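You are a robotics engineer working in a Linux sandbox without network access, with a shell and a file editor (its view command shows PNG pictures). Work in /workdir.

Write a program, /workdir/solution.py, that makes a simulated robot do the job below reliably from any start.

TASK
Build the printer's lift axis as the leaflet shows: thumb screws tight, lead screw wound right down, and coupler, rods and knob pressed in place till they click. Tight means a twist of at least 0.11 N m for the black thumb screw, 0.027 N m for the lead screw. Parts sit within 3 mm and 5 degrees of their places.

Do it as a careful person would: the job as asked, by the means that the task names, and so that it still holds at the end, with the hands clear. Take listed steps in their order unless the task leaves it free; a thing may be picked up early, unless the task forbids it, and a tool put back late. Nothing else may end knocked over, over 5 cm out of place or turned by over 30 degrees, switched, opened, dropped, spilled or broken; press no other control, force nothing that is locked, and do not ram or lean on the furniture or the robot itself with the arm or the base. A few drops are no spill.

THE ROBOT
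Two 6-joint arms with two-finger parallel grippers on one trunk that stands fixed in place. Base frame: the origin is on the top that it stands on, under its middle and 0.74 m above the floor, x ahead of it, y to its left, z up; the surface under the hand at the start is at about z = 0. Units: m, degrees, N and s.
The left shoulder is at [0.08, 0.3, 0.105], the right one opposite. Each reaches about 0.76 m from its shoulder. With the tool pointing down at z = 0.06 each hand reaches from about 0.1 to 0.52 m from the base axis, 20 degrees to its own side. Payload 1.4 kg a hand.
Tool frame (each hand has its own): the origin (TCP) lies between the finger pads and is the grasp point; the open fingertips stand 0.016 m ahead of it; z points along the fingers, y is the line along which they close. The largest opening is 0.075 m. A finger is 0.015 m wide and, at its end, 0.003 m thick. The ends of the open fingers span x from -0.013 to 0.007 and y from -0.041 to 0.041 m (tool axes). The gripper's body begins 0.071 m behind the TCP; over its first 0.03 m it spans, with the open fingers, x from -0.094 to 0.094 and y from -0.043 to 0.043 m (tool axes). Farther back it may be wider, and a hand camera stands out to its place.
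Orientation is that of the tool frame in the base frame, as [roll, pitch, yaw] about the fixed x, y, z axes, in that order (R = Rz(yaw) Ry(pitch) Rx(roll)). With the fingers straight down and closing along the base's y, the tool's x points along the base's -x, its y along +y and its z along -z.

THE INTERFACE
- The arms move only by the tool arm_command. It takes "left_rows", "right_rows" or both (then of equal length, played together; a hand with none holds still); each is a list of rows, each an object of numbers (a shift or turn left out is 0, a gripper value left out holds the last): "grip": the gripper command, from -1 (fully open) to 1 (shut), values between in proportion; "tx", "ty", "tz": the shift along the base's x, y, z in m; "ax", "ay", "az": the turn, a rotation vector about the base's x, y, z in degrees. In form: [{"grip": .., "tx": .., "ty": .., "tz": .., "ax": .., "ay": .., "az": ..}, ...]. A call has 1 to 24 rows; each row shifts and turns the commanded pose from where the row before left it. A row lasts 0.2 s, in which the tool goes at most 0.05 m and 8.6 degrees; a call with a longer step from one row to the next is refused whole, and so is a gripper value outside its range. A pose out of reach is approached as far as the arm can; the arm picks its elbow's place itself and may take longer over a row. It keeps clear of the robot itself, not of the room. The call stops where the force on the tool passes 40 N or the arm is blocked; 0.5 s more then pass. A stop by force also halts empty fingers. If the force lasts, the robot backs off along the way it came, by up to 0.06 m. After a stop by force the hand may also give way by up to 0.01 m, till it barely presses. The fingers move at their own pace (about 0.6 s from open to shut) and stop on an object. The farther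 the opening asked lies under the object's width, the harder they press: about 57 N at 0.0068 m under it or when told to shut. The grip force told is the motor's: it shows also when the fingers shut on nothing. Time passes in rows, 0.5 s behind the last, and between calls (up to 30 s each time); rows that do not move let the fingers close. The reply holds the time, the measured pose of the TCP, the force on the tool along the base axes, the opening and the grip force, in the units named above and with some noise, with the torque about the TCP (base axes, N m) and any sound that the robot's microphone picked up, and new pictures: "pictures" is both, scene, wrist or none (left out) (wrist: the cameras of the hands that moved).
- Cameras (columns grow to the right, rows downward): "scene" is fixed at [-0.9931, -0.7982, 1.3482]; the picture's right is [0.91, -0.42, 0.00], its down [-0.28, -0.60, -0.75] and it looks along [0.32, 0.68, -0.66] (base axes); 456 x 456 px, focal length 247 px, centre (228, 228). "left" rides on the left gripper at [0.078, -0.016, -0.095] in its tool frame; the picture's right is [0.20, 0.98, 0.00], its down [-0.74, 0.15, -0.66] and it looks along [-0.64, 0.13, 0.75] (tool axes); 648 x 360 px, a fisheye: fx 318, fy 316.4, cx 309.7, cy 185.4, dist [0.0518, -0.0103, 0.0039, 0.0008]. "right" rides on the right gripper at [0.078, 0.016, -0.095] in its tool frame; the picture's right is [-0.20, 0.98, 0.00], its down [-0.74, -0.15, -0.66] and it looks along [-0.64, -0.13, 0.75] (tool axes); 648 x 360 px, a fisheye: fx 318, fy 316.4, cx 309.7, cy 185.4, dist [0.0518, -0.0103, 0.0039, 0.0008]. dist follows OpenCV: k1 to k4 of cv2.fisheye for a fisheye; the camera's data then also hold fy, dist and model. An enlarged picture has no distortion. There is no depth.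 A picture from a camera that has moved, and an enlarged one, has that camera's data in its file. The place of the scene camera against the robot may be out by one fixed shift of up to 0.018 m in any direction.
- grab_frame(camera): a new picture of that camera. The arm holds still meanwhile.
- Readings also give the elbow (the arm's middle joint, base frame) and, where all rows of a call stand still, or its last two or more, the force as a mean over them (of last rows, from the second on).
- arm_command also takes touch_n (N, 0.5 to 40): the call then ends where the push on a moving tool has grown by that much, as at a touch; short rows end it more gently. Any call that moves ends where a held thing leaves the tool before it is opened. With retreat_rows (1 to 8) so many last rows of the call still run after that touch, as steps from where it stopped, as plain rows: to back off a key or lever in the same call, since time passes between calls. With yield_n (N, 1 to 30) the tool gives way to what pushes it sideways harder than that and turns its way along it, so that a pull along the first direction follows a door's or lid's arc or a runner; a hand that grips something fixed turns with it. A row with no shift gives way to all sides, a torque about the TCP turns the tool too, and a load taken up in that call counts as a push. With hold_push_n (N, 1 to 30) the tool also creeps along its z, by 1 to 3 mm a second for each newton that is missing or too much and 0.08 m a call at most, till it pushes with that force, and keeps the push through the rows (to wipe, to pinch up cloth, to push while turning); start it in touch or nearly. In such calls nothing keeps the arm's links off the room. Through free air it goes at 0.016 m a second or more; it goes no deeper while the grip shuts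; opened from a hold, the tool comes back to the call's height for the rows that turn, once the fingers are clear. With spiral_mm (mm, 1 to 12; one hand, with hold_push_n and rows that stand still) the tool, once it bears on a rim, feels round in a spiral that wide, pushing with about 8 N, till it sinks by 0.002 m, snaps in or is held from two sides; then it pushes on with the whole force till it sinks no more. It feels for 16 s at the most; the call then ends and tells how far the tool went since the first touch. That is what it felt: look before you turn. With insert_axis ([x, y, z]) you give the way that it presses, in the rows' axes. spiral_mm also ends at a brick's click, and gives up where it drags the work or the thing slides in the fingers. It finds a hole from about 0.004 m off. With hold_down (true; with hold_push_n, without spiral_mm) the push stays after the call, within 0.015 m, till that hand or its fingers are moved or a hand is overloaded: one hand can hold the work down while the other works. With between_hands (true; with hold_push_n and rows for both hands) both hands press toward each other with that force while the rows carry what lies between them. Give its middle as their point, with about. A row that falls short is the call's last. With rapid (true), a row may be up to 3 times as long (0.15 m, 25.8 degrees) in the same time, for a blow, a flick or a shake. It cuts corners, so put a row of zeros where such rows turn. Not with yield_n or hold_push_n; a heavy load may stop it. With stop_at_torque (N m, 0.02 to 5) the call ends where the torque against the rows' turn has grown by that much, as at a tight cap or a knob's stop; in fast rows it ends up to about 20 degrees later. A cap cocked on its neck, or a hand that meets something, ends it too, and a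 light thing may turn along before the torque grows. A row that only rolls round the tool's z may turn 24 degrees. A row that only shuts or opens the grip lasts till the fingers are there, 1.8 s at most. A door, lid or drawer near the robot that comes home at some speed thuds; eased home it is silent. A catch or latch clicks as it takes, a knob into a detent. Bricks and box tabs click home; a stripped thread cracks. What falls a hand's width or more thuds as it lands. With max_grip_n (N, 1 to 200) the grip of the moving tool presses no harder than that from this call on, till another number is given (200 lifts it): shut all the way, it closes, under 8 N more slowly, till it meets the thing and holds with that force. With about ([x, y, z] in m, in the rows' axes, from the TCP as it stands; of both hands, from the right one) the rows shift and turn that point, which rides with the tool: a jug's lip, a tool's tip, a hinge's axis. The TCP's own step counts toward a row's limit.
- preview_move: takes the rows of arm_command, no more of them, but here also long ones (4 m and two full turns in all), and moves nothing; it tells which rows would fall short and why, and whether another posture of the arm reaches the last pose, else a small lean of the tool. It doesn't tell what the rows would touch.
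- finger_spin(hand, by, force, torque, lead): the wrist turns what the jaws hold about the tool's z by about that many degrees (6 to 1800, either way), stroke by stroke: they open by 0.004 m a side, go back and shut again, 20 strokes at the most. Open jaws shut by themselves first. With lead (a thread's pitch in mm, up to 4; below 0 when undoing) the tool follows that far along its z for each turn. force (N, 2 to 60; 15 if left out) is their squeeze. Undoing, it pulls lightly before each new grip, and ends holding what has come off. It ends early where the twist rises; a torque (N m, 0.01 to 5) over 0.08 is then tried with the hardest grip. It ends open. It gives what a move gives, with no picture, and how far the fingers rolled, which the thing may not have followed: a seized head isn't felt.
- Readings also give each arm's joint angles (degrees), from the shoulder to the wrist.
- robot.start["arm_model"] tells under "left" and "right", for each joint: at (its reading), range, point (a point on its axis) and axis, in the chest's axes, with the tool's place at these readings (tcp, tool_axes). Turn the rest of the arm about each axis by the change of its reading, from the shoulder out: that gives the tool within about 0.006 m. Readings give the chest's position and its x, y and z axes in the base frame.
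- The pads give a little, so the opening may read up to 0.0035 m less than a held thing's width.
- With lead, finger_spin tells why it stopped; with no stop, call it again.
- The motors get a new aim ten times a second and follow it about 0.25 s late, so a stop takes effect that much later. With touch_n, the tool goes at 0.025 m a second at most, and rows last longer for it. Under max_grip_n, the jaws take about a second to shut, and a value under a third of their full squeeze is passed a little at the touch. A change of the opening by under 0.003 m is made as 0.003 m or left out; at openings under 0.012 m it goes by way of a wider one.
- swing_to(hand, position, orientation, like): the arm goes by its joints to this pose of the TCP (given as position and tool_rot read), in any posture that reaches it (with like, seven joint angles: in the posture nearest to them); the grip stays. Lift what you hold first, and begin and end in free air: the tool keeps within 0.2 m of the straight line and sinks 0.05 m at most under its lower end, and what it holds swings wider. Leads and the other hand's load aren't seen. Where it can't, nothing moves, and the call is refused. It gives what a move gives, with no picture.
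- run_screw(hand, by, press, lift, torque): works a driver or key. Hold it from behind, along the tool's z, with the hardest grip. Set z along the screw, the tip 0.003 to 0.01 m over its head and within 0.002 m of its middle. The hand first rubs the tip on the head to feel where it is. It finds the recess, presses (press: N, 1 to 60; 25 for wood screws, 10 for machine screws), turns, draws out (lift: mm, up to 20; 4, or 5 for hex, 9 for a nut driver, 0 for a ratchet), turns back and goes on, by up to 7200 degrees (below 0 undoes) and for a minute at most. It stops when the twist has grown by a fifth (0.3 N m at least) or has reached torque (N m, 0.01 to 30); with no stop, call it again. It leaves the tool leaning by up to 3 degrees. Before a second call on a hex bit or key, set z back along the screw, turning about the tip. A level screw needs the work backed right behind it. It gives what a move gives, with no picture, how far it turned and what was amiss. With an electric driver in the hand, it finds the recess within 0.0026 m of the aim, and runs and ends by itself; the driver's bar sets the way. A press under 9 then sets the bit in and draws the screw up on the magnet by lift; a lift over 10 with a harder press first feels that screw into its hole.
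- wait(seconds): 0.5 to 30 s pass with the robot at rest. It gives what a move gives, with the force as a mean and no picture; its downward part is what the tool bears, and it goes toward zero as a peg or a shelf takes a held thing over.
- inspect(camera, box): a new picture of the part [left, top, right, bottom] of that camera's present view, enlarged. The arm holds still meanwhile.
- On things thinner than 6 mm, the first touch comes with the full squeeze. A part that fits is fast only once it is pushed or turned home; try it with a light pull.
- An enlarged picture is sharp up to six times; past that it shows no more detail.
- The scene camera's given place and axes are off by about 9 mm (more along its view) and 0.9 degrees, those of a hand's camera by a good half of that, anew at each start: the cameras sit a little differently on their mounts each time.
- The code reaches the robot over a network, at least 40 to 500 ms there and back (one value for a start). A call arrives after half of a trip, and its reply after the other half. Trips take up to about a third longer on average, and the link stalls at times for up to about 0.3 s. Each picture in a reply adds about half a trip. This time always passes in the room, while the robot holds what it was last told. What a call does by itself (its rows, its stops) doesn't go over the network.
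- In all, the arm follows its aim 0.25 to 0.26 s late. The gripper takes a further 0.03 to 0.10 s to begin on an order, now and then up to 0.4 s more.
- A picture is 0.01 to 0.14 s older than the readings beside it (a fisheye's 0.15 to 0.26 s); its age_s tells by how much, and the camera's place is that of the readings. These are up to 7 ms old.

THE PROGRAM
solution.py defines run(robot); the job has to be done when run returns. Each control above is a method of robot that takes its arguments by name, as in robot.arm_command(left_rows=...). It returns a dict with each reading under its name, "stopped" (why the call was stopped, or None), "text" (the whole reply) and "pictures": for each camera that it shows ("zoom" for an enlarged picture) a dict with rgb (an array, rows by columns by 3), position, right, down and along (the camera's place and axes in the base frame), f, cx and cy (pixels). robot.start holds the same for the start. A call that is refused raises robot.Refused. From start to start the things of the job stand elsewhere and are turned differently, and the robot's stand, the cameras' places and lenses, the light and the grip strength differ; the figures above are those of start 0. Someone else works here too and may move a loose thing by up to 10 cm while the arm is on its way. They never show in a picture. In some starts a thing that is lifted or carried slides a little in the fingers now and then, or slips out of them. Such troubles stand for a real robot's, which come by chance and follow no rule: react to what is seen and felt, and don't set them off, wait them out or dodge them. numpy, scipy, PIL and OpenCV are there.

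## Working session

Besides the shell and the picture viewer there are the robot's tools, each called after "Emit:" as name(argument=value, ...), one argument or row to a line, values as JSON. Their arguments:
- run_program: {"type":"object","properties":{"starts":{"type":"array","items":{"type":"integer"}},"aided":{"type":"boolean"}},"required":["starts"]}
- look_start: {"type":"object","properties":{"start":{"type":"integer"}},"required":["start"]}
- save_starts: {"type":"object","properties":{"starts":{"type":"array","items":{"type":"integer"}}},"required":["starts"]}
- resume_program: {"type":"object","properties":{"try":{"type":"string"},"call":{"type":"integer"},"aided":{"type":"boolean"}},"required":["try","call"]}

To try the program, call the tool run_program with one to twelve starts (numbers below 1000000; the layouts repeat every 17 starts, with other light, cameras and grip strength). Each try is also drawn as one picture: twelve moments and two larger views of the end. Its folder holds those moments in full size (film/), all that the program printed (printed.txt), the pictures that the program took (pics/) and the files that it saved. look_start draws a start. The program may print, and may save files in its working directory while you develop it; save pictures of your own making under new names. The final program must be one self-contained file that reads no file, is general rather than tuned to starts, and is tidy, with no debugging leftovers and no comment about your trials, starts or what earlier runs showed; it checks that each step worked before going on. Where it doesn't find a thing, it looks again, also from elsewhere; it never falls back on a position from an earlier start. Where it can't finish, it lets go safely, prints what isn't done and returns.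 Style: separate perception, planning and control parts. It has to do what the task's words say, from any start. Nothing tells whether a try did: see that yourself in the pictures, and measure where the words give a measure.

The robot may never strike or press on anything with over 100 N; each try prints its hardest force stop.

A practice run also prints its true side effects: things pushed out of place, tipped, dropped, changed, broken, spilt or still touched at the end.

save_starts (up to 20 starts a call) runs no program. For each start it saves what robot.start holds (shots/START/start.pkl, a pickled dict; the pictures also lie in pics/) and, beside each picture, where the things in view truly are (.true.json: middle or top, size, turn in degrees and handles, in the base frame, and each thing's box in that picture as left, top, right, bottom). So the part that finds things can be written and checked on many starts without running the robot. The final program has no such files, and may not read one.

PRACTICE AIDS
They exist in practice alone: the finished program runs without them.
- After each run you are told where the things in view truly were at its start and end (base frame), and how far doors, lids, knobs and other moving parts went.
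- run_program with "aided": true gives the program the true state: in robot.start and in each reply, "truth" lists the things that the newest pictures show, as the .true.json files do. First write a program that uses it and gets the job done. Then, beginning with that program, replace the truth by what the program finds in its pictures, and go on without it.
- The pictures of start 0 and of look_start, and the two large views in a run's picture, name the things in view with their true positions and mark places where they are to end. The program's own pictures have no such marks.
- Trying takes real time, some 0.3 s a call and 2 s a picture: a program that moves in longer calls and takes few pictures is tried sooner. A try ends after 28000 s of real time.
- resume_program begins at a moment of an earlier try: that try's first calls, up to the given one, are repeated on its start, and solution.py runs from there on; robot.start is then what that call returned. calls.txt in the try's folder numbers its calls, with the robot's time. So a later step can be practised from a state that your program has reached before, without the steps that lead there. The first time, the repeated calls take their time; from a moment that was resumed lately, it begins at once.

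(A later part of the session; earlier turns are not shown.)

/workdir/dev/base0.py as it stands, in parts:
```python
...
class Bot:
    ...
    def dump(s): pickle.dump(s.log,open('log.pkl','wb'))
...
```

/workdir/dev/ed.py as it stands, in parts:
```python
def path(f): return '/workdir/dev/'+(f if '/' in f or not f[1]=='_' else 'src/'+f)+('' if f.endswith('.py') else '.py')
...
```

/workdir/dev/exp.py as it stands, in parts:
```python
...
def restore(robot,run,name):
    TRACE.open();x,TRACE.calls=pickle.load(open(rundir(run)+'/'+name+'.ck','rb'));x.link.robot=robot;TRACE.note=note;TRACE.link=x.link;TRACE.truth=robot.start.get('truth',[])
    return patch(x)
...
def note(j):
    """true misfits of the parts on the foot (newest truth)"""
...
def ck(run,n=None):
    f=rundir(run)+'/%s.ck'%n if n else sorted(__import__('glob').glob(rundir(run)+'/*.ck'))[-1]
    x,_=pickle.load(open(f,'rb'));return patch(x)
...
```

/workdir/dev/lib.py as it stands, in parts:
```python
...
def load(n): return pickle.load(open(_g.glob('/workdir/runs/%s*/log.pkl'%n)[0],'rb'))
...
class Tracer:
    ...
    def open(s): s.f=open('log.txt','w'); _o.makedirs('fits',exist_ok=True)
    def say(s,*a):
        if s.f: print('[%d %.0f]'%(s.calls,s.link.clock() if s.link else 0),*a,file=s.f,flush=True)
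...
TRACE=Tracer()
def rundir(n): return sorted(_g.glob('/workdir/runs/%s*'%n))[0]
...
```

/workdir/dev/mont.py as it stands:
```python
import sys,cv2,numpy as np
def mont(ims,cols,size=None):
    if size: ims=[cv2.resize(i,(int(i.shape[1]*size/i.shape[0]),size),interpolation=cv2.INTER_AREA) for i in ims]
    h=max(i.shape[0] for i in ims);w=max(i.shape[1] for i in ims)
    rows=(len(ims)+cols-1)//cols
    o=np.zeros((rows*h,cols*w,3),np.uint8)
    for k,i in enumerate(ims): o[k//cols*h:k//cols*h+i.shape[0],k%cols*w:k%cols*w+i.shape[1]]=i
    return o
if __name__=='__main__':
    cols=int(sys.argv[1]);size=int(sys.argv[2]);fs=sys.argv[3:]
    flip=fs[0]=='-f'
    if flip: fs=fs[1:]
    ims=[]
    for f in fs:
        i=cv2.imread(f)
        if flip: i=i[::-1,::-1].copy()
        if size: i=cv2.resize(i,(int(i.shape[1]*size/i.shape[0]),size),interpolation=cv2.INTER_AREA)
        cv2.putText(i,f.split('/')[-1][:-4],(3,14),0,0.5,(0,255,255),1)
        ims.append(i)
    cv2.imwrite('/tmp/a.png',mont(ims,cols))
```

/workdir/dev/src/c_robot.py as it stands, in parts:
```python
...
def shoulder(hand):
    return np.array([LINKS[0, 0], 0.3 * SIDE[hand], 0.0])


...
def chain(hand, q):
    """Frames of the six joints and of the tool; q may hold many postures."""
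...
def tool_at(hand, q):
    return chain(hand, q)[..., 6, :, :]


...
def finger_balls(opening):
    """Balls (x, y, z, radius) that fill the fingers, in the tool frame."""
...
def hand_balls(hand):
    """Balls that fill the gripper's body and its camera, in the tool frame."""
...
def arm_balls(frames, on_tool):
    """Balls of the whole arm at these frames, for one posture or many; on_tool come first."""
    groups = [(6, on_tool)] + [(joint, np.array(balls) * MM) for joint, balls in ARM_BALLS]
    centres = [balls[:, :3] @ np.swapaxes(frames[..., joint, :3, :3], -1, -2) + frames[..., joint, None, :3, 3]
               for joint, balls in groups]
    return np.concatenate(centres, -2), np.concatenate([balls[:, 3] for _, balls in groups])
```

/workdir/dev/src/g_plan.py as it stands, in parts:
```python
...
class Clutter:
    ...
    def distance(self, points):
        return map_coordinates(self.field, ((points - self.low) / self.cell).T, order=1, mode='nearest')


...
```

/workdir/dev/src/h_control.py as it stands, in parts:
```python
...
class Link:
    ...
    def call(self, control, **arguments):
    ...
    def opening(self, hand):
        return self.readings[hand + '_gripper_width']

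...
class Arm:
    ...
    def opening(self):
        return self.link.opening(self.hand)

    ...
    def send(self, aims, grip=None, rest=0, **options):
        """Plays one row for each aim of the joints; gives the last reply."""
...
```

```bash
cd /workdir/dev; cat src/j_job.py; cat exp.py; cat lib.py
```

```text
# ======================================================================================
# The job
# ======================================================================================

TRIES = 14
MISHAPS = (Setback, ArithmeticError, LookupError, ValueError)


class Job:
    """The steps of the leaflet, each checked and tried again after a setback."""

    def __init__(self, robot):
        self.belief = Belief()
        self.link = Link(robot, self.belief)
        self.eyes, self.planner = Eyes(self.link, self.belief), Planner(self.link, self.belief)
        self.hands = Hands(self.link, self.belief, self.eyes, self.planner)
        self.finder = Finder(self.hands)
        self.cameras, self.clicked, self.lost = [], set(), []
        self.steps = [('find the parts', self.finder.survey), ('turn the foot into reach', self.ready_foot)]
        for name in SEATS:
            self.steps.append((f'fit the {name}', self.fit, name))
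            if name == 'screw 2':
                self.steps += [('run screw 1 in', self.tighten, 'screw 1', 1), ('tighten screw 2', self.tighten, 'screw 2', 3),
                               ('tighten screw 1', self.tighten, 'screw 1', 3)]
            if name == 'bushing 2':
                self.steps.append(('seat the bushings', self.seat_bushings, 'bushing 1', 'bushing 2'))
            if name == 'lead screw':
                self.steps.append(('wind the lead screw down', self.wind_down, name))

    def run(self):
        try:
            while self.steps:
                TRACE('step', title=self.steps[0][0], job=self)
                self.persist(*self.steps[0][1:])
                self.steps.pop(0)
            print('The lift axis is built.')
        except MISHAPS as mishap:
            print(f'Stopped, as {mishap}. Not done:', ', '.join(step[0] for step in self.steps))
        self.withdraw()

    # ---- Setbacks

    def persist(self, action, *arguments):
        mishap, self.belief.unlucky = None, {hand: [] for hand in HANDS}
        for attempt in range(TRIES):
            try:
                if mishap:
                    self.recover(mishap, attempt)
                return action(*arguments)
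            except MISHAPS as new:
                mishap = new
                TRACE('mishap', error=new)
                for hand in HANDS:
                    self.belief.unlucky[hand].append(self.belief.true_joints(hand))
        raise mishap

    def recover(self, mishap, attempt):
        """Finds what has been dropped or moved, and sets a part down whose grasp does not serve."""
        for hand in HANDS:
            self.hands.arms[hand].find_aim()
            name = self.hands.dropped(hand)
            if name:
                self.note_fall(name)
                self.hands.open_to(hand, self.hands.hold[hand].width + SPARE_TO_LEAVE)
        for hand in HANDS:
            self.free_long_part(hand)
        if isinstance(mishap, Missing):
            self.lost.append(mishap.name)
        while self.lost:
            self.finder.refind(self.lost[0])
            self.lost = [name for name in self.lost if name != self.lost[0]]
        if isinstance(mishap, BadGrasp) or attempt % 3 == 0:
            for hand in HANDS:
                self.set_down(hand)

    def free_long_part(self, hand):
        """A long part may slide far without leaving the fingers; if it has slid into a hole, it is let go there."""
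        name = self.belief.held_by(hand)
        if name and is_long(name):
            self.hands.review(hand, name)
            seat = self.planner.hole_under(name)
            TRACE('review', name=name, pinch=apply(inverse(self.belief.local[name]), PINCH), tilt=180 - lean_of(self.belief.local[name]), at=self.belief.pose(name)[:3, 3], hole=seat and seat.parent)
            if seat:
                Fitting(self.hands, hand, name, seat, in_place=True).release()

    def note_fall(self, name):
        """A part that slips out right above its seat is first looked for there."""
        self.lost.append(name)
        if name in SEATS:
            seat, pose = SEATS[name], self.belief.relative('foot', name)[0]
            if norm((pose - seat.pose)[:2, 3]) < 0.006:
                self.belief.put(name, 'foot', moved(seat.pose, seat.rest * Z), spread([0.7, 0.7, 2], 1))

    def set_down(self, hand):
        name = self.belief.held_by(hand)
        if name:
            seat = self.planner.boldly(self.planner.refuge, hand, name, self.hands.hold[hand])
            if seat is None:
                raise Setback(f'there is no place to set the {name} down')
            self.put(hand, name, seat)

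    def withdraw(self):
        """Empties the hands and takes them clear of the work."""
        for action, hand in itertools.product((self.set_down, self.hands.park), HANDS):
            try:
                self.hands.arms[hand].find_aim()
                self.hands.dropped(hand)
                action(hand)
            except MISHAPS as mishap:
                print(f'The {hand} hand is not clear, as {mishap}.')

    # ---- Steps

    def ready_foot(self):
        """Shifts and turns the foot a little where the hands could not reach all seats."""
        hand = self.belief.parent['foot']
        if hand in HANDS:
            self.set_down(hand)
        if not self.finder.sight('foot'):
            raise Missing('foot')
        for hand in HANDS:
            self.finder.calibrate(hand, 8)
        site, takes = self.planner.foot_site(), self.planner.takes('foot', self.belief.pose('foot'), hold_of('foot'))
        move = site is not None and self.planner.direct('foot', takes, Seat(site, parent='base'))
        TRACE('site', site=site is not None and (site[:2, 3].round(3), round(yaw_of(site))), move=move and move.cost)
        if move:
            self.hands.take('foot', move)
            self.put(move.hand, 'foot', move.seat)
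            if not self.finder.sight('foot'):
                raise Missing('foot')

    def fit(self, name):
        seat = SEATS[name]
        if name not in self.belief.local:
            raise Missing(name)
        if not self.sits(name):
            self.clicked.discard(name)
            self.put(self.fetch(name), name, seat)
            self.check(name)
        if seat.push and name not in self.clicked:
            self.work_on(name)
            self.check(name)
            if name not in self.clicked:
                raise Setback(f'the {name} does not click')

    def sits(self, name):
        """Whether a part lies on its seat as it should before it is pressed or wound."""
        if self.belief.parent[name] != 'foot':
            return False
        off, angle = self.planner.misfit(name)
        loose = name not in self.clicked and SEATS[name].rest > 0
        return norm(off[:2]) < 0.003 + 0.004 * loose and -0.004 < off[2] < 0.003 + SEATS[name].rest * loose and angle < 4 + 3 * loose

    def check(self, name):
        seen = (kind_of(name) == 'bushing' and self.has_sunk(name) or self.eyes.track(self.cameras, name, SEATED_DOUBTS)
                or self.finder.sight(name, SEATED_DOUBTS))
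        TRACE('check', name=name, seen=seen, off=self.planner.misfit(name)[0] * 1e3, angle=self.planner.misfit(name)[1])
        if not seen:
            raise Missing(name)
        if name == 'coupler' and name not in self.clicked:
            self.finder.tell_ends(name)
        if not self.sits(name):
            raise Setback(f'the {name} does not sit in its place')

    def has_sunk(self, name):
        """Whether a part is seen right down in its seat."""
        before = self.belief.snapshot()
        self.belief.put(name, 'foot', SEATS[name].pose, spread(0.8, [1, 1, 0.01]))
        if self.eyes.track(self.cameras, name, SEATED_DOUBTS[:1]):
            return True
        self.belief.go_back(before)
        return False

    def fetch(self, name):
        """Gets a part into a hand that can bring it to its seat; gives that hand."""
        for _ in range(4):
            if self.belief.parent[name] in HANDS:
                return self.belief.parent[name]
            move = self.planner.boldly(self.planner.handier, name)
            part, move = (name, move) if move else self.planner.clearing(name) or (name, None)
            if move is None:
                for near in (name, 'foot'):
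                    self.finder.thin_clutter(self.finder.look_over(self.belief.pose(near)[:3, 3] * [1, 1, 0]))
                raise Missing(name)
            TRACE('move', name=part, hand=move.hand, cost=move.cost, tilt=180 - lean_of(move.grasp), pinch=apply(move.grasp, PINCH), relay=move.seat is not SEATS[name] and move.seat.pose[:3, 3].round(3).tolist())
            self.hands.take(part, move)
            if move.seat is not SEATS[name]:
                self.put(move.hand, part, move.seat)
        raise Setback(f'the {name} does not come into a good grasp')

    def put(self, hand, name, seat):
        fitting = Fitting(self.hands, hand, name, seat)
        fitting.arrive()
        fitting.lower()
        self.finish(fitting)

    def work_on(self, name):
        """Takes hold of a part on its seat, to press or stir it."""
        move = self.planner.boldly(self.planner.pressing, name, SEATS[name])
        if move is None:
            raise Setback(f'no hand can take hold of the {name}')
        TRACE('pressing', name=name, hand=move.hand, cost=move.cost, tilt=180 - lean_of(move.grasp), pinch=apply(move.grasp, PINCH))
        self.hands.grasp(name, move)
        self.finish(Fitting(self.hands, move.hand, name, SEATS[name], in_place=True), stir=not SEATS[name].push)

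    def finish(self, fitting, stir=False):
        try:
            if stir:
                fitting.stir()
            if fitting.seat.push:
                fitting.press()
        finally:
            if fitting.seat.push and fitting.clicked():
                self.clicked.add(fitting.name)
            self.cameras = fitting.cameras
            fitting.release()

    def tighten(self, name, stops):
        self.fit(name)
        with Winding(self.hands, name) as winding:
            winding.till_stopped(stops)
        self.cameras = winding.cameras
        self.belief.loosen(name, spread([0.1, 0.1, 1.5], 0.1))
        self.check(name)
        if winding.height() > 0.003:
            raise Setback(f'the {name} has stopped short of the strap')

    def seat_bushings(self, *names):
        """A bushing that has come to lie on the rim of its hole drops in when the carriage is stirred."""
        for _ in range(3):
            for name in names:
                self.fit(name)
            if all(self.planner.misfit(name)[0][2] < 0.003 for name in names):
                return
            self.work_on('carriage')
            for name in names:
                self.check(name)
        raise Setback('a bushing does not drop into the carriage')

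    def wind_down(self, name):
        self.fit(name)
        allowed = 0.003 if self.planner.misfit(name)[0][2] < 0.003 else 0.0012
        with Winding(self.hands, name) as winding:
            winding.till_slipping()
        if not self.finder.gauge(name, winding.cameras[::-1]):
            raise Setback(f'the thread of the {name} is not to be seen')
        if winding.height() > allowed:
            raise Setback(f'the {name} has stopped short of its place')
        self.belief.put(name, 'foot', SEATS[name].pose, spread(0.3, 0.1))


def run(robot):
    Job(robot).run()
"""dev helpers for aided experiments"""
from lib import *
class X_: pass
def setup(robot):
    TRACE.open();x=Job(robot);TRACE.link=x.link;TRACE.truth=robot.start.get('truth',[]);TRACE.seen.append(TRACE.truth);TRACE.note=note
    return x
def layout_truth(s):
    import glob;u=[]
    for f in sorted(glob.glob('/workdir/shots/%d/pics/*.true.json'%(s%17))):
        d=json.load(open(f));d=d if isinstance(d,list) else d.get('things',d)
        u+=[t for t in d if not any(t['name']==v['name'] and norm(np.subtract(t['centre'],v['centre']))<0.005 for v in u)]
    return u
def all_truth():
    u=[]
    for d in TRACE.seen[::-1]:
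        for k in set(t['name'] for t in d):
            have=[v for v in u if v['name']==k];most=2 if k in('black thumb screw','guide rod','stop sleeve','brass bushing','leaflet') else 1
            for t in d:
                if t['name']==k and sum(v['name']==k for v in u)<most and not any(norm(np.subtract(t['centre'],v['centre']))<0.02 for v in have): u.append(t)
    return u
def true_pose(t):
    k=TRUE[t['name']];T=on_table(*t['centre'][:2],t['yaw']+90*(k=='strap'),t['centre'][2])@turn(Y,t['tilt'])
    return T@shift(*-middle_of(k))
def from_truth(x,truth):
    b=x.belief;x.planner.clutter=[]
    for t in truth:
        if t['name'] in TRUE:
            k=TRUE[t['name']];n=k
            if k in('screw','rod','sleeve','bushing'): n=k+(' 2' if k+' 1' in b.local else ' 1')
            if k=='foot' and k in b.local: continue
            T=true_pose(t)
            if t['tilt']==0 and k not in('rod','lead screw','screw'): T[2,3]=0
            b.put(n,'base',T,resting_doubts(n,T)[0]*6)
        elif t['name']=='leaflet': x.planner.clutter.append(Block(on_table(*t['centre'][:2],t['yaw'],t['centre'][2]),np.array(t['size'])/2))
        else: x.planner.clutter.append(Block(on_table(*t['centre'][:2],t['yaw'],t['centre'][2]),np.array(t['size'])/2))
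    if not any(t['name']=='leaflet' for t in truth): x.planner.clutter.append(Block(shift(0.6,0.3,0.13),(0.1,0.45,0.135)))
    L=b.pose('lead screw');b.put('stand','base',on_table(L[0,3],L[1,3],90),spread([2,2,0.2],[0.1,0.1,0.5]))
def lift(x):
    for h in HANDS:
        a=x.arms[h];p=a.pose()[:3,3]
        a.glide(shift(p[0],p[1],0.14)@turn(Y,-3)@frame(a.pose()[:3,:3]),rest=0);a.glide(shift(p[0]-0.01,p[1],0.23)@turn(Y,-20)@frame(a.pose()[:3,:3]),pace=1,rest=0)
        a.glide(shift(min(p[0],0.26),p[1],0.23)@frame(a.pose()[:3,:3]),pace=1,rest=0)
def calibrate(x,h,n=7):
    b=x.belief;x.eyes.measure_fingers(h)
    F=b.pose('foot')[:3,3]+[0,0,0.02];sp=x.planner.space(h)
    P=viewing_poses(b.local[camera_of(h)],F,[0.2,0.26,0.32],[40,50,60,70,80],np.arange(0,360,10),[14],[-25,0,25]);q,g=sp.postures(P,6)
    ok=(g>=0.0299)&(P[:,2,3]>0.115)&(P[:,0,3]<0.33);q=q[ok];P=P[ok];w=np.array([1,1,1,1,1,0.6])
    first=np.argmax(P[:,2,3]-0.001*np.linalg.norm(q-x.arms[h].joints(),axis=1));ch=[first]
    while len(ch)<n: ch.append(np.argmax(cdist(q*w,q[ch]*w).min(1)))
    order=[ch.pop(0)]
    while ch: order.append(ch.pop(int(np.argmin(cdist(q[[order[-1]]],q[ch])[0]))))
    for k,i in enumerate(order):
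        x.hands.travel(h,q[i],0.028)
        if k==0:
            v=x.eyes.wide(h);T=b.relative(camera_of(h),'foot')[0]
            m=(likeness('teal',v.tones(cv2.blur(v.smooth,(3,3))))>0.5).astype(np.uint8);_,lab,stt,cen=cv2.connectedComponentsWithStats(m)
            c0=v.project(apply(T,[0,0,0.02]));j=1+np.argmax(stt[1:,4]/(100+np.linalg.norm(cen[1:]-c0,axis=1)))
            G=frame(Rotation.from_rotvec(np.cross(v.rays(c0),v.rays(cen[j]))).as_matrix())@T
            b.constrain(camera_of(h),'foot',G,np.linalg.inv(spread(6,10)))
        x.eyes.measure(h,'foot')
    report(x,h)
def report(x,h):
    b=x.belief;TRACE.say(h,'errors',b.errors[h].round(2).tolist(),'mount',b.local[camera_of(h)][:3,3].round(4),'sd',np.sqrt(np.diag(b.relative('base',h)[2])).round(4))
def truth_of(x,name):
    p=apply(x.belief.pose(name),middle_of(name));c=[t for t in TRACE.truth if TRUE.get(t['name'])==kind_of(name)]
    if not c: return None
    t=min(c,key=lambda t:norm(t['centre']-p));return (t['centre'],t['yaw'],t['tilt'],'est',p.round(4).tolist(),round(yaw_of(x.belief.pose(name)),1),round(lean_of(x.belief.pose(name)),1))
def snap(x,h,name,tag):
    b=x.belief;T=b.relative(camera_of(h),name)[0];c=corners_of(shape_of(name));v=x.eyes.close(h,apply(T,c+0.012*np.sign(c-middle_of(name))))
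    if v is not None: cv2.imwrite(tag+'.jpg',v.rgb[::-1,::-1,::-1])

def save(x,name):
    r=x.link.robot;x.link.robot=None;pickle.dump((x,TRACE.calls),open(name+'.ck','wb'));x.link.robot=r;TRACE.say('CHECKPOINT',name,TRACE.calls)
def restore(robot,run,name):
    TRACE.open();x,TRACE.calls=pickle.load(open(rundir(run)+'/'+name+'.ck','rb'));x.link.robot=robot;TRACE.note=note;TRACE.link=x.link;TRACE.truth=robot.start.get('truth',[])
    return patch(x)
def guarded(f):
    import traceback
    def run(robot):
        try: f(robot)
        except Exception: TRACE.say('CRASH',traceback.format_exc());print(traceback.format_exc()[-300:])
    return run
def steps(x,names):
    for n in names:
        for k in range(3):
            try:
                if n not in x.belief.local: raise Missing(n)
                h=x.belief.parent[n] if x.belief.parent[n] in HANDS else x.job.fetch(n);break
            except Missing as e: TRACE.say('MISSING',e);x.job.finder.search(n)
            except Setback as e: TRACE.say('SETBACK',e)
        else: raise Setback('gave up')
        save(x,'held '+n)
        x.job.put(h,n,SEATS[n]);TRACE.say('truth',n,truth_of(x,n),truth_of(x,'foot'))
        save(x,n)
def note(j):
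    """true misfits of the parts on the foot (newest truth)"""
    tr=all_truth();F=[t for t in tr if t['name']=='axis foot'];out=[]
    if not F or 'foot' not in j.belief.local: return ''
    F=F[0];T=on_table(*F['centre'][:2],F['yaw'])
    if abs(wrap(yaw_of(j.belief.pose('foot'))-F['yaw']))>90: T=T@turn(Z,180)
    for n in [n for n in SEATS if j.belief.parent.get(n)=='foot'][-2:]:
        p=apply(T@SEATS[n].pose,middle_of(n));c=[t for t in tr if TRUE.get(t['name'])==kind_of(n)]
        if c: t=min(c,key=lambda t:norm(t['centre']-p));out.append('%s %s/%d'%(n,((t['centre']-p)*1e3).round().astype(int).tolist(),t['tilt']))
    if len(j.steps)>1 and j.steps[0][0].startswith('turn the foot'): compare(j)
    return 'foot %s %d | '%(F['centre'][:2],F['yaw'])+' | '.join(out)
def compare(x):
    b=x.belief;tr=all_truth();out=[]
    for n in b.parts():
        p=apply(b.pose(n),middle_of(n));c=[t for t in tr if TRUE.get(t['name'])==kind_of(n)]
        if c: t=min(c,key=lambda t:norm(t['centre']-p));out.append('%s %s %d/%d'%(n,((p-t['centre'])*1e3).round().astype(int).tolist(),lean_of(b.pose(n)),t['tilt']))
    TRACE.say('COMPARE',' | '.join(out),'ABSENT',[n for n in SEATS if n not in b.local])
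def ck(run,n=None):
    f=rundir(run)+'/%s.ck'%n if n else sorted(__import__('glob').glob(rundir(run)+'/*.ck'))[-1]
    x,_=pickle.load(open(f,'rb'));return patch(x)
def patch(x):
    if not hasattr(x.belief,'unlucky'): x.belief.unlucky={h:[] for h in HANDS}
    if not hasattr(x.belief,'shyness'): x.belief.shyness=0.0
    if not hasattr(x.finder,'disturbed'): x.finder.disturbed=set()
    if not hasattr(x.belief,'trodden'): x.belief.trodden={h:[] for h in HANDS}
    x.planner.margins=MARGINS[0]
    if not hasattr(x.finder,'glances'): x.finder.glances=[]
    for a in x.hands.arms.values():
        if not hasattr(a,'astray'): a.astray=False
    if not hasattr(x.finder,'table_ends'): x.finder.table_ends=(-9,9)
    return x
def start_number(): return int(__import__('os').getcwd().split('start')[-1].split('_')[0])
def slippery(seed,share=1.0):
    """dev: make the belief wrong as if the part had slid"""
    rng=np.random.default_rng(seed);take=Hands.take
    def bad(self,name,move):
        take(self,name,move)
        if name=='foot' or rng.uniform()>share: return
        b=self.belief;down=rng.uniform(2,12 if is_long(name) else 5.5)*MM;side=rng.uniform(-3,3)*MM;ang=rng.uniform(1,6)*rng.choice([-1,1])
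        old=b.local[name];b.local[name]=shift(*PINCH)@shift(side,0,0)@turn(Y,ang)@shift(*-PINCH)@old@shift(z=down)
        TRACE.say('FAKE SLIDE',name,'to find',(to_twist(inverse(b.local[name])@old)*[1e3,1e3,1e3,57.3,57.3,57.3]).round(1))
    Hands.take=bad
def dropping(seed,share=1.0,kinds=None,at=None,weak=0.5):
    """dev: loosen the grip for a moment during a carry, once for each part"""
    rng=np.random.default_rng(seed);travel=Hands.travel;done=set()
    def bad(self,hand,q,berth=0.018):
        name=self.belief.held_by(hand);arm=self.arms[hand]
        if name and name!='foot' and name not in done and (kinds is None or kind_of(name) in kinds):
            done.add(name);route=self.planner.space(hand).route(arm.joints(),q,berth)
            if rng.uniform()<share and route is not None:
                P=np.vstack([arm.joints(),route]);L=np.r_[0,np.cumsum(np.linalg.norm(np.diff(P,axis=0)*JOINT_SWEEP,axis=1))];s=L[-1]*(at or rng.uniform(0.1,0.95))
                k=np.searchsorted(L,s);mid=np.array([np.interp(s,L,j) for j in P.T])
                for p in [*P[1:k],mid]: arm.follow([p],0.6,rest=0)
                TRACE.say('FAKE DROP',name,'from',self.belief.pose(name)[:3,3].round(3),'foot',self.belief.pose('foot')[:2,3].round(3))
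                if is_long(name) and rng.uniform()<weak: arm.grip(0.0,1);self.link.call('wait',seconds=1.0)
                else: arm.grip(self.hold[hand].width+0.004,200)
                arm.grip(0.0,200)
                if arm.opening()<0.5*self.hold[hand].width: raise Setback('left the tool')
                for p in P[k:]: arm.follow([p],0.6,rest=0)
                return
        travel(self,hand,q,berth)
    Hands.travel=bad
import glob as _g, os as _o, pickle, time, json, sys, resource, traceback
for _f in sorted(_g.glob('/workdir/dev/src/*.py')):
    exec(compile(open(_f).read(), _f, 'exec'))
np.set_printoptions(precision=4, suppress=True, linewidth=200)
from mont import mont
def load(n): return pickle.load(open(_g.glob('/workdir/runs/%s*/log.pkl'%n)[0],'rb'))
def cam_pose(p): return frame(Rotation.from_matrix(np.array([p['right'],p['down'],p['along']]).T).as_matrix(),p['position'])
def tool_pose(s,h): return frame(Rotation.from_euler('xyz',s[h+'_tool_rot'],degrees=True).as_matrix(),s[h+'_position'])
def tint0(rgb):
    t=tones_of(cv2.blur(rgb,(5,5)))[::4,::4].reshape(-1,3)
    m=(t[:,0]>0.05)&(t[:,0]<0.45)&(t[:,1]<-0.25)&(t[:,1]>-0.8)&(t[:,2]>3.8)
    return np.median(t[m,:2],0) if m.sum()>50 else np.array([0.22,-0.45])
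def draw(img,view,outline,T,col=(0,255,0),k=1):
    for p in view.project(apply(T,outline.points)):
        if np.abs(p).max()<5000: cv2.circle(img,(int(round(((p[0]+.5)*k-.5)*8)),int(round(((p[1]+.5)*k-.5)*8))),8,col,-1,cv2.LINE_AA,3)
    return img
def show(ims,cols,size=None,flip=True,name='/tmp/a.png'):
    cv2.imwrite(name,mont([np.ascontiguousarray(i[::-1,::-1,::-1] if flip else i[...,::-1]) for i in ims],cols,size))
class Tracer:
    """dev only: text log + pickled fits"""
    def __init__(s): s.f=None; s.n=0; s.link=None; s.calls=0; s.keep=True; s.quiet=(); s.seen=[]; s.note=lambda j:''
    def open(s): s.f=open('log.txt','w'); _o.makedirs('fits',exist_ok=True)
    def say(s,*a):
        if s.f: print('[%d %.0f]'%(s.calls,s.link.clock() if s.link else 0),*a,file=s.f,flush=True)
    def __call__(s,what,**k):
        if not s.f or what in s.quiet: return
        if what=='call':
            s.calls+=1;r=k['reply']
            s.last=r
            if 'truth' in r:
                s.truth=r['truth']
                if s.truth: s.seen.append(s.truth)
            extra=[l for l in r.get('text','').splitlines() if not l.startswith(('clock','left_','right_','chest','left joints','right joints','stops so far','stopped in')) and k['control'] not in('inspect','grab_frame')]
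            if extra or r.get('stopped'): s.say('  reply',k['control'],{a:b for a,b in k['arguments'].items() if 'rows' not in a},r.get('stopped'),extra)
        elif what=='settle':
            s.settles=getattr(s,'settles',[])+[k]
        elif what=='settled':
            if len(s.settles)>=5 and norm(s.settles[-1]['miss'])>1.0: s.say('SETTLE',[u['miss'].tolist() for u in s.settles],'dq',s.settles[-1]['dq'],'q',k['q'].round(),'F',k['F'])
            s.settles=[]
        elif what=='step':
            j=k['job'];s.link=j.link;s.say('STEP',k['title'],'cpu %.0f rss %d'%(time.process_time(),resource.getrusage(0).ru_maxrss/1e3),s.note(j))
            r=j.link.robot;j.link.robot=None;pickle.dump((j,s.calls),open('%04d.ck'%s.calls,'wb'));j.link.robot=r
        elif what=='mishap':
            e=k['error'];s.say('MISHAP',type(e).__name__,e,[f.name for f in traceback.extract_tb(e.__traceback__)][1:] if isinstance(e,Setback) else traceback.format_exc())
        elif what=='survey': pickle.dump(dict(shots=k['shots'],b=s.link.belief.__dict__,truth=s.seen),open('log.pkl','wb'))
        elif what=='fit':
            f=k['fit'];d=to_twist(inverse(k['guess'])@f.pose)*[1e3,1e3,1e3,57.3,57.3,57.3]
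            s.say('fit#%d'%s.n,k['hand'],k['name'],'sup %.2f n %d surprise %.1f'%(f.support,f.samples,k['surprise']),'' if k['good'] else 'BAD',d.round(1))
            if s.keep:
                v=k['view'];px=lambda T:v.project(apply(T,k['outline_at'](T).points))
                cv2.imwrite('fits/%d.jpg'%s.n,v.rgb[...,::-1],[cv2.IMWRITE_JPEG_QUALITY,97])
                pickle.dump(dict(name=k['name'],hand=k['hand'],guess=k['guess'],prior=k['prior'],pose=f.pose,info=f.information,sup=f.support,px=px(f.pose),px0=px(k['guess']),lens=(v.focal,v.centre,v.dist,v.table_tint),
                    around=[(n,inverse(s.link.belief.pose(camera_of(k['hand'])))@s.link.belief.pose(n)) for n in list(s.link.belief.local)+list(HANDS)],open={h:s.link.opening(h) for h in HANDS},cam=s.link.belief.pose(camera_of(k['hand'])),q=s.link.belief.reading[k['hand']],play=s.link.belief.play[k['hand']]),open('fits/%d.pkl'%s.n,'wb'))
            s.n+=1
        else: s.say(what,*['%s=%s'%(a,np.round(b,4) if isinstance(b,(np.ndarray,float)) else b) for a,b in k.items()])
TRACE=Tracer()
def rundir(n): return sorted(_g.glob('/workdir/runs/%s*'%n))[0]
def getfit(run,i):
    d=rundir(run);f=pickle.load(open(f'{d}/fits/{i}.pkl','rb'));rgb=cv2.imread(f'{d}/fits/{i}.jpg')[...,::-1];fo,c,dist,tint=f['lens']
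    f['view']=View(dict(rgb=rgb,f=fo[0],fy=fo[1],cx=c[0]+.5,cy=c[1]+.5,dist=dist,model='fisheye' if dist is not None else ''),tint);return f
def fit_around(f):
    others=[(shape_of(n),T) for n,T in f['around'] if n!=f['name'] and kind_of(n) in SHAPES and norm(T[:3,3]-f['pose'][:3,3])<0.2]
    return others,[(finger_bodies(f['open'][n]),T) for n,T in f['around'] if n in HANDS]
TRUE={'axis foot':'foot','lift motor':'motor','motor strap':'strap','black thumb screw':'screw','shaft coupler':'coupler','guide rod':'rod','stop sleeve':'sleeve','lift carriage':'carriage','brass bushing':'bushing','lead screw':'lead screw','top block':'top block','jog knob':'knob'}
```

```bash
cd /workdir; grep -h "would meet" runs/*/log.txt | sed -E 's/.*(left|right) hand.*would meet ([a-z'"'"' ]*);.*/\1 \2/' | sort | uniq -c; grep -l "would meet" runs/*/log.txt; sed -n 918,932p runs/052_start15/calls.txt | cut -c1-300; cat dev/why.py; ls dev
```

```text
      4 left the other arm
     19 left the robot's body
      2 right the other arm
     10 right the robot's body
runs/014_start3/log.txt
runs/023_start10/log.txt
runs/034_start16/log.txt
runs/036_start16/log.txt
runs/044_start9/log.txt
runs/052_start15/log.txt
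918 1638.0 s inspect
919 1639.1 s arm_command
920 1640.1 s swing_to
921 1641.1 s swing_to
922 1642.0 s swing_to
923 1643.8 s arm_command
924 1648.1 s arm_command
925 1651.1 s arm_command
926 1655.7 s arm_command
927 1656.7 s swing_to
928 1657.6 s swing_to
929 1658.6 s swing_to
930 1659.8 s arm_command
931 1660.8 s swing_to
932 1661.8 s swing_to
from exp import *
def why(sp,q):
    """the limiting term of Space.clearance for one posture"""
    centres,radii=arm_balls(sp.belief.links(sp.hand,q[None]),sp.on_tool);c=centres[0];count=len(sp.on_tool);nf=len(sp.fingers)
    nm=lambda i:'finger%d'%i if i<nf else 'hand%d'%(i-nf) if i<count else 'arm%d'%(i-count)
    moving=np.r_[:count,count+BELOW_ELBOW:len(radii)];o=[((c[moving,2]-radii[moving]).min(),'table')]
    for k,B in enumerate(sp.blocks):
        d=B.distance(c[moving])-radii[moving];o.append((d.min(),'%s-%s'%(nm(moving[d.argmin()]),'clutter' if isinstance(B,Clutter) else 'trunk%d'%TRUNK.index(B) if B in TRUNK else 'B%s'%(B.pose[:3,3]*1e3).round().astype(int).tolist())))
    o.append((wrist_reach(q)-0.055,'wrist'));co=np.r_[:nf:5,nf:count];own=count+np.arange(BELOW_ELBOW)
    a=cdist(c[co],c[own])-radii[co,None]-radii[own];i,j=np.unravel_index(a.argmin(),a.shape);o.append((a.min(),'self %s-%s'%(nm(co[i]),nm(own[j]))))
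    return [(round(g*1e3,1),n) for g,n in sorted(o)[:2]]
__pycache__
base0.py
bore.py
dimfit.py
dims2.py
e1.py
ed.py
errfit.py
errfit2.py
exp.py
exp_old.py
fingfit.py
fits
footfit.py
footposes.pkl
fv.py
handview.py
harness.py
held_a.pkl
hl.py
ident.py
ident2.py
kin.py
lay.py
lg
lib.py
log.txt
ml.py
mon.sh
mont.py
plancheck.py
reach.py
refit.py
src
stats.py
sv.py
svposes.py
t.py
t1.py
t2.py
why.py
```

View /workdir/runs/052_start15/film.png

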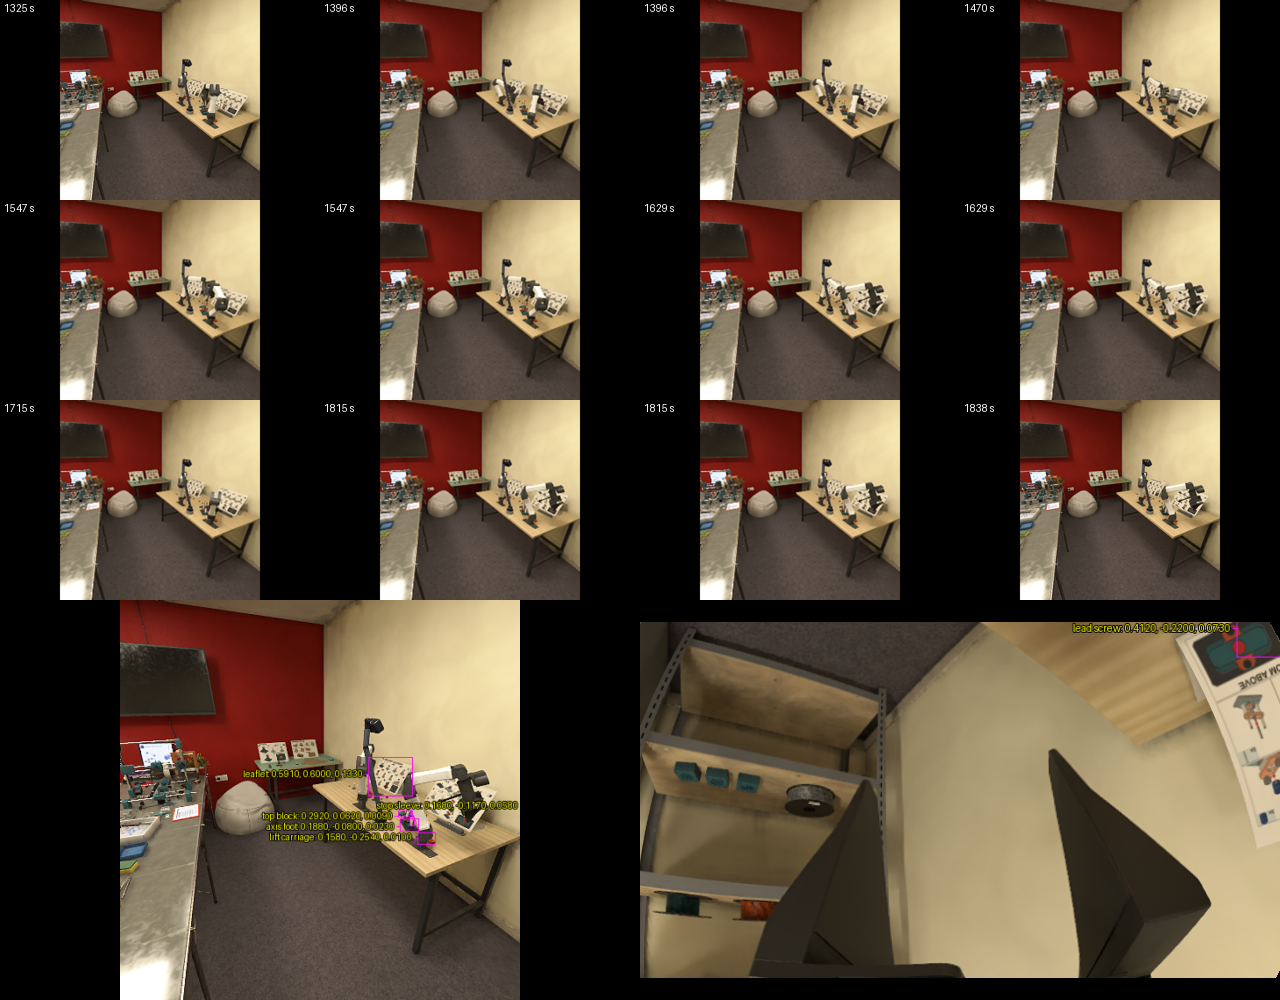

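```bash
cd /workdir; cat > solution.py <<'E'
import sys; sys.path.insert(0,'/workdir/dev')
from exp import *
import lib
@guarded
def run(robot):
    x=restore(robot,'052_start15','0913');rec=[];send=Arm.send
    def s2(self,aims,*a,**k):
        aim0=self.aim.copy();call=self.link.call
        def c2(control,**kw):
            r=call(control,**kw)
            if 'would meet' in r['text']: rec.append(dict(hand=self.hand,aims=np.vstack([aim0,aims]),text=[l for l in r['text'].splitlines() if 'meet' in l],q={h:self.belief.reading[h].copy() for h in HANDS},open={h:self.link.opening(h) for h in HANDS}));pickle.dump(rec,open('rec.pkl','wb'))
            return r
        self.link.call=c2
        try: return send(self,aims,*a,**k)
        finally: del self.link.call
    Arm.send=s2
    lib.TRIES=6
    x.run();TRACE.say('END',note(x))
E
grep -n "guard\|preview" -r dev/*.py | head; ls runs/*/ -d | head -60 | tr '\n' ' '; grep -l preview runs/*/solution.py
```

```text
dev/exp.py:77:def guarded(f):
dev/harness.py:3:@guarded
runs/002_start1/ runs/003_start0/ runs/004_start0/ runs/005_start0/ runs/006_start8/ runs/007_start8/ runs/008_start13/ runs/008_start15/ runs/008_start3/ runs/008_start6/ runs/009_start0/ runs/009_start8/ runs/010_start3/ runs/010_start8/ runs/011_start3/ runs/012_start3/ runs/013_start3/ runs/014_start3/ runs/015_start3/ runs/016_start3/ runs/017_start3/ runs/018_start3/ runs/019_start3/ runs/020_start3/ runs/021_start0/ runs/021_start1/ runs/021_start2/ runs/022_start10/ runs/022_start3/ runs/023_start10/ runs/024_start10/ runs/024_start3/ runs/025_start1/ runs/025_start11/ runs/025_start3/ runs/025_start4/ runs/026_start3/ runs/027_start3/ runs/028_start12/ runs/028_start16/ runs/028_start3/ runs/028_start5/ runs/028_start6/ runs/029_start3/ runs/030_start3/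 runs/031_start3/ runs/032_start3/ runs/033_start16/ runs/034_start0/ runs/034_start16/ runs/034_start6/ runs/034_start7/ runs/035_start16/ runs/036_start16/ runs/036_start3/ runs/036_start6/ runs/036_start7/ runs/037_start23/ runs/037_start25/ runs/037_start30/ runs/004_start0/solution.py
runs/015_start3/solution.py
runs/035_start16/solution.py
runs/041_start16/solution.py
```

Emit:
resume_program(
  try="052_start15",
  call=913,
  aided=true,
)

```text
start 15: the program ran to its end; ended at 1707 s after 41 calls; force stops 0; side effects: none; picture: runs/053_start15/film.png
truly, at the start (base frame, m): axis foot middle [0.187, -0.082, 0.023], turned -114.0 degrees; lift motor middle [0.314, -0.128, 0.03], turned -39.0 degrees; motor strap middle [0.267, 0.126, 0.004], turned -77.0 degrees; brass bushing middle [0.397, -0.039, 0.012], turned -85.0 degrees; stop sleeve middle [0.388, 0.001, 0.03], turned -69.0 degrees; brass bushing middle [0.369, 0.148, 0.012], turned -170.0 degrees; lift carriage middle [0.158, -0.254, 0.01], turned -89.0 degrees; top block middle [0.292, 0.062, 0.009], turned 1.0 degrees; black thumb screw middle [0.333, -0.243, 0.009], turned 134.0 degrees; guide rod middle [0.412, -0.136, 0.09], turned 90.0 degrees; black thumb screw middle [0.383, -0.342, 0.009], turned 155.0 degrees; guide rod middle [0.412, -0.178, 0.09], turned 90.0 degrees; shaft coupler middle [0.244, 0.206, 0.01], turned -128.0 degrees; lead screw middle [0.412, -0.22, 0.073], turned 90.0 degrees; jog knob middle [0.395, 0.239, 0.009], turned -93.0 degrees; filament drive wheel middle [0.38, 0.372, 0.009], turned 90.0 degrees
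truly, at the end (base frame, m): axis foot middle [0.188, -0.08, 0.023], turned -117.0 degrees; stop sleeve middle [0.169, -0.117, 0.058], turned -124.0 degrees; lift carriage middle [0.158, -0.254, 0.01], turned -89.0 degrees; top block middle [0.292, 0.062, 0.009], turned 1.0 degrees; lead screw middle [0.412, -0.22, 0.073], turned 90.0 degrees; jog knob middle [0.395, 0.239, 0.009], turned -93.0 degrees; ring gear middle [0.264, 0.476, 0.015], turned -82.0 degrees; output carrier middle [0.247, 0.385, 0.018], turned -105.0 degrees; output bearing middle [0.317, 0.372, 0.004], turned 90.0 degrees; gearbox cover middle [0.374, 0.459, 0.007], turned -100.0 degrees; filament drive wheel middle [0.38, 0.372, 0.009], turned 90.0 degrees; planet carrier middle [0.247, 0.715, 0.014], turned -70.0 degrees; leaflet middle [0.591, 0.6, 0.133], turned -90.0 degrees
Stopped, as the right arm stopped: a pose was out of reach. Not done: fit the carriage, fit the bushing 1, fit the bushing 2, seat the bushings, fit the lead screw, wind the lead screw down, fit the top block, fit the knob
```

```bash
cd /workdir/dev; cat > t1.py <<'E'
from exp import *
x=ck('052_start15','0913');b=x.belief
rec=pickle.load(open(rundir('053')+'/rec.pkl','rb'))
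print(b.errors['left'][0].round(1),b.errors['right'][0].round(1),b.shyness)
for r in rec:
    h=r['hand'];q=r['q'][h];print(h,r['text'][0][-80:],'q',q.round(1),'other',r['q'][OTHER[h]].round(0),'open',r['open'][h])
    T=tool_at(h,q);print('  tcp',T[:3,3].round(3),'x',T[:3,0].round(2),'z',T[:3,2].round(2))
    balls=np.vstack([finger_balls(r['open'][h]),hand_balls(h)]);nf=len(finger_balls(0.03))
    c,rad=arm_balls(chain(h,q),balls)
    for hh in HANDS:
        fr=chain(hh,r['q'][hh]);at=c-shoulder(hh);cc=c[:len(balls)];at=at[:len(balls)];rr=rad[:len(balls)]
        slope=np.abs(at)@[0,0.539,0.842]-0.101
        g1=np.maximum(FOOTING.distance(at),slope)-rr;ob=(cc-fr[0,:3,3])@fr[0,:3,:3];g2=BRACKET.distance(ob)-0.026-rr
        if min(g1.min(),g2.min())<0.1:
            for nm,g in(('footing',g1),('bracket',g2)): i=g.argmin();print('  ',hh,nm,round(g[i]*1e3,1),'ball',i-nf,(balls[i]*1e3).round(),'at',(at[i]*1e3).round())
E
python3 t1.py; cat ../runs/041_start16/solution.py | head -50
```

```text
[-0.3 -0.4  0.1 -0.4  2.2 -6.2] [-0.9 -0.7  0.2 -6.5 -0.6 -3. ] 0.0
left ow 1 (row 1: the arm would meet the other arm; short by 0.008 m and 1.0 degrees) q [-79.4  49.1  52.   46.4   3.6  14.4] other [-42. -27. 100.  84.   1.   1.] open 0.0467
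  tcp [ 0.164 -0.255  0.064] x [ 0.1   0.84 -0.53] z [ 0.04 -0.54 -0.84]
   right footing 22.6 ball -16 [ -3. -33. -39.  10.] at [69. 66. 95.]
   right bracket 9.9 ball -14 [-74. -35. -54.  12.] at [ 60.  14. 146.]
right  (row 19: the arm would meet the robot's body; short by 0.014 m and 7.0 degrees) q [ 14.6 -32.5 138.8  72.  -18.5 -60.6] other [ 42. -26. 100.  78.  -3.   6.] open 0.075
  tcp [ 0.168 -0.255  0.072] x [-0.26 -0.92 -0.29] z [-0.05  0.31 -0.95]
   right footing 24.2 ball -31 [  1.  42. -15.   5.] at [67. 49. 91.]
   right bracket -0.9 ball -5 [ -4.  49. -54.  12.] at [ 64.  44. 131.]
right 1 (row 1: the arm would meet the robot's body; short by 0.006 m and 2.0 degrees) q [ 14.7 -32.6 138.9  72.  -18.8 -60.9] other [ 42. -26. 100.  78.  -3.   6.] open 0.075
  tcp [ 0.168 -0.254  0.072] x [-0.25 -0.92 -0.3 ] z [-0.05  0.32 -0.95]
   right footing 24.0 ball -31 [  1.  42. -15.   5.] at [67. 50. 91.]
   right bracket -0.9 ball -5 [ -4.  49. -54.  12.] at [ 64.  44. 131.]
left ow 4 (row 4: the arm would meet the other arm; short by 0.005 m and 0.0 degrees) q [-78.9  41.2  71.2  35.1   3.6  15.2] other [-43. -25.  99.  85.  -0.   2.] open 0.0467
  tcp [ 0.165 -0.227  0.04 ] x [ 0.1   0.84 -0.53] z [ 0.04 -0.54 -0.84]
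   right footing 15.4 ball -6 [ -4. -35. -54.  12.] at [ 67. 101.  85.]
   right bracket 14.8 ball -3 [-86. -41. -58.   9.] at [ 52.  35. 131.]
right  (row 19: the arm would meet the robot's body; short by 0.014 m and 7.0 degrees) q [ 15.8 -32.4 139.   71.8 -18.6 -60.6] other [ 42. -26. 100.  78.  -3.   6.] open 0.075
  tcp [ 0.167 -0.252  0.071] x [-0.24 -0.93 -0.29] z [-0.06  0.31 -0.95]
   right footing 23.2 ball -31 [  1.  42. -15.   5.] at [66. 51. 91.]
   right bracket -0.8 ball -5 [ -4.  49. -54.  12.] at [ 63.  45. 130.]
right 1 (row 1: the arm would meet the robot's body; short by 0.007 m and 2.0 degrees) q [ 15.8 -32.4 139.   71.8 -18.6 -60.5] other [ 42. -26. 100.  78.  -3.   6.] open 0.075
  tcp [ 0.167 -0.252  0.071] x [-0.24 -0.93 -0.29] z [-0.06  0.31 -0.95]
   right footing 23.2 ball -31 [  1.  42. -15.   5.] at [66. 51. 91.]
   right bracket -0.8 ball -5 [ -4.  49. -54.  12.] at [ 63.  45. 130.]
import sys; sys.path.insert(0,'/workdir/dev')
from exp import *
@guarded
def run(robot):
    x=restore(robot,'036_start16','0117');x.link.take(robot.start);b=x.belief;h='left';a=x.hands.arms[h]
    on=np.vstack([finger_balls(x.link.opening(h)),hand_balls(h)]);n=len(on)
    def gap(q):
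        c,rad=arm_balls(chain(h,q),on);return min((cdist(c[:n],c[n:n+7])-rad[:n,None]-rad[n:n+7]).min(),min((B.distance(c[:n])-rad[:n]).min() for B in TRUNK))
    print(b.reading[h].round(1),gap(b.reading[h]),x.link.opening(h),robot.start['left_position'])
    a.find_aim();a.glide(moved(a.pose(),[0.02,0.02,0.03]));x.hands.park('left');x.hands.open_to(h,0.055);a.find_aim()
    on=np.vstack([finger_balls(0.055),hand_balls(h)])
    rng=np.random.default_rng(0);out=[];here=x.link.read_pose(h);q0=b.reading[h];t0=time.time()
    while len(out)<1500:
        if len(out)%5<4:
            r=rng.uniform(0.06,0.2);an=np.radians(rng.uniform(-90,100));p=shoulder(h)+[r*np.cos(an),r*np.sin(an),rng.uniform(0.02,0.15)]
        else:
            r=rng.uniform(0.06,0.2);an=np.radians(rng.uniform(-10,80));p=np.array([r*np.cos(an),r*np.sin(an),rng.uniform(0.03,0.2)])
        T=shift(*p)@turn([*rng.normal(size=2),0],rng.uniform(0,45))@turn(Z,rng.uniform(0,360))@DOWN
        q=solve_joints(h,T)
        if np.isnan(q).any() or (q<LOWEST+3).any() or (q>HIGHEST-3).any() or wrist_reach(q)<0.055: continue
        g=gap(q)
        if not -0.005<g<0.045: continue
        for _ in range(40):
            q1=q+rng.uniform([-30,-10,-30,-25,0,0],[30,15,0,0,0,0])
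            if (q1>LOWEST+3).all() and (q1<HIGHEST-3).all() and gap(q1)>0.06 and min(gap(u) for u in np.linspace(q1,q,8))>g-0.0001 and min(gap(u) for u in np.linspace(q0,q1,12))>0.05: break
        else: continue
        P=tool_at(h,np.vstack([np.linspace(q0,q1,7)[1:],np.linspace(q1,q,5)[1:]]));P=[here,*P]
        try: r=robot.preview_move(left_rows=[row_between(A,B) for A,B in zip(P,P[1:])])
        except robot.Refused as e: r={'text':'REF '+str(e)}
        out.append((q,g,r['text'],q1))
    pickle.dump(out,open('prev.pkl','wb'));print(time.time()-t0)
```

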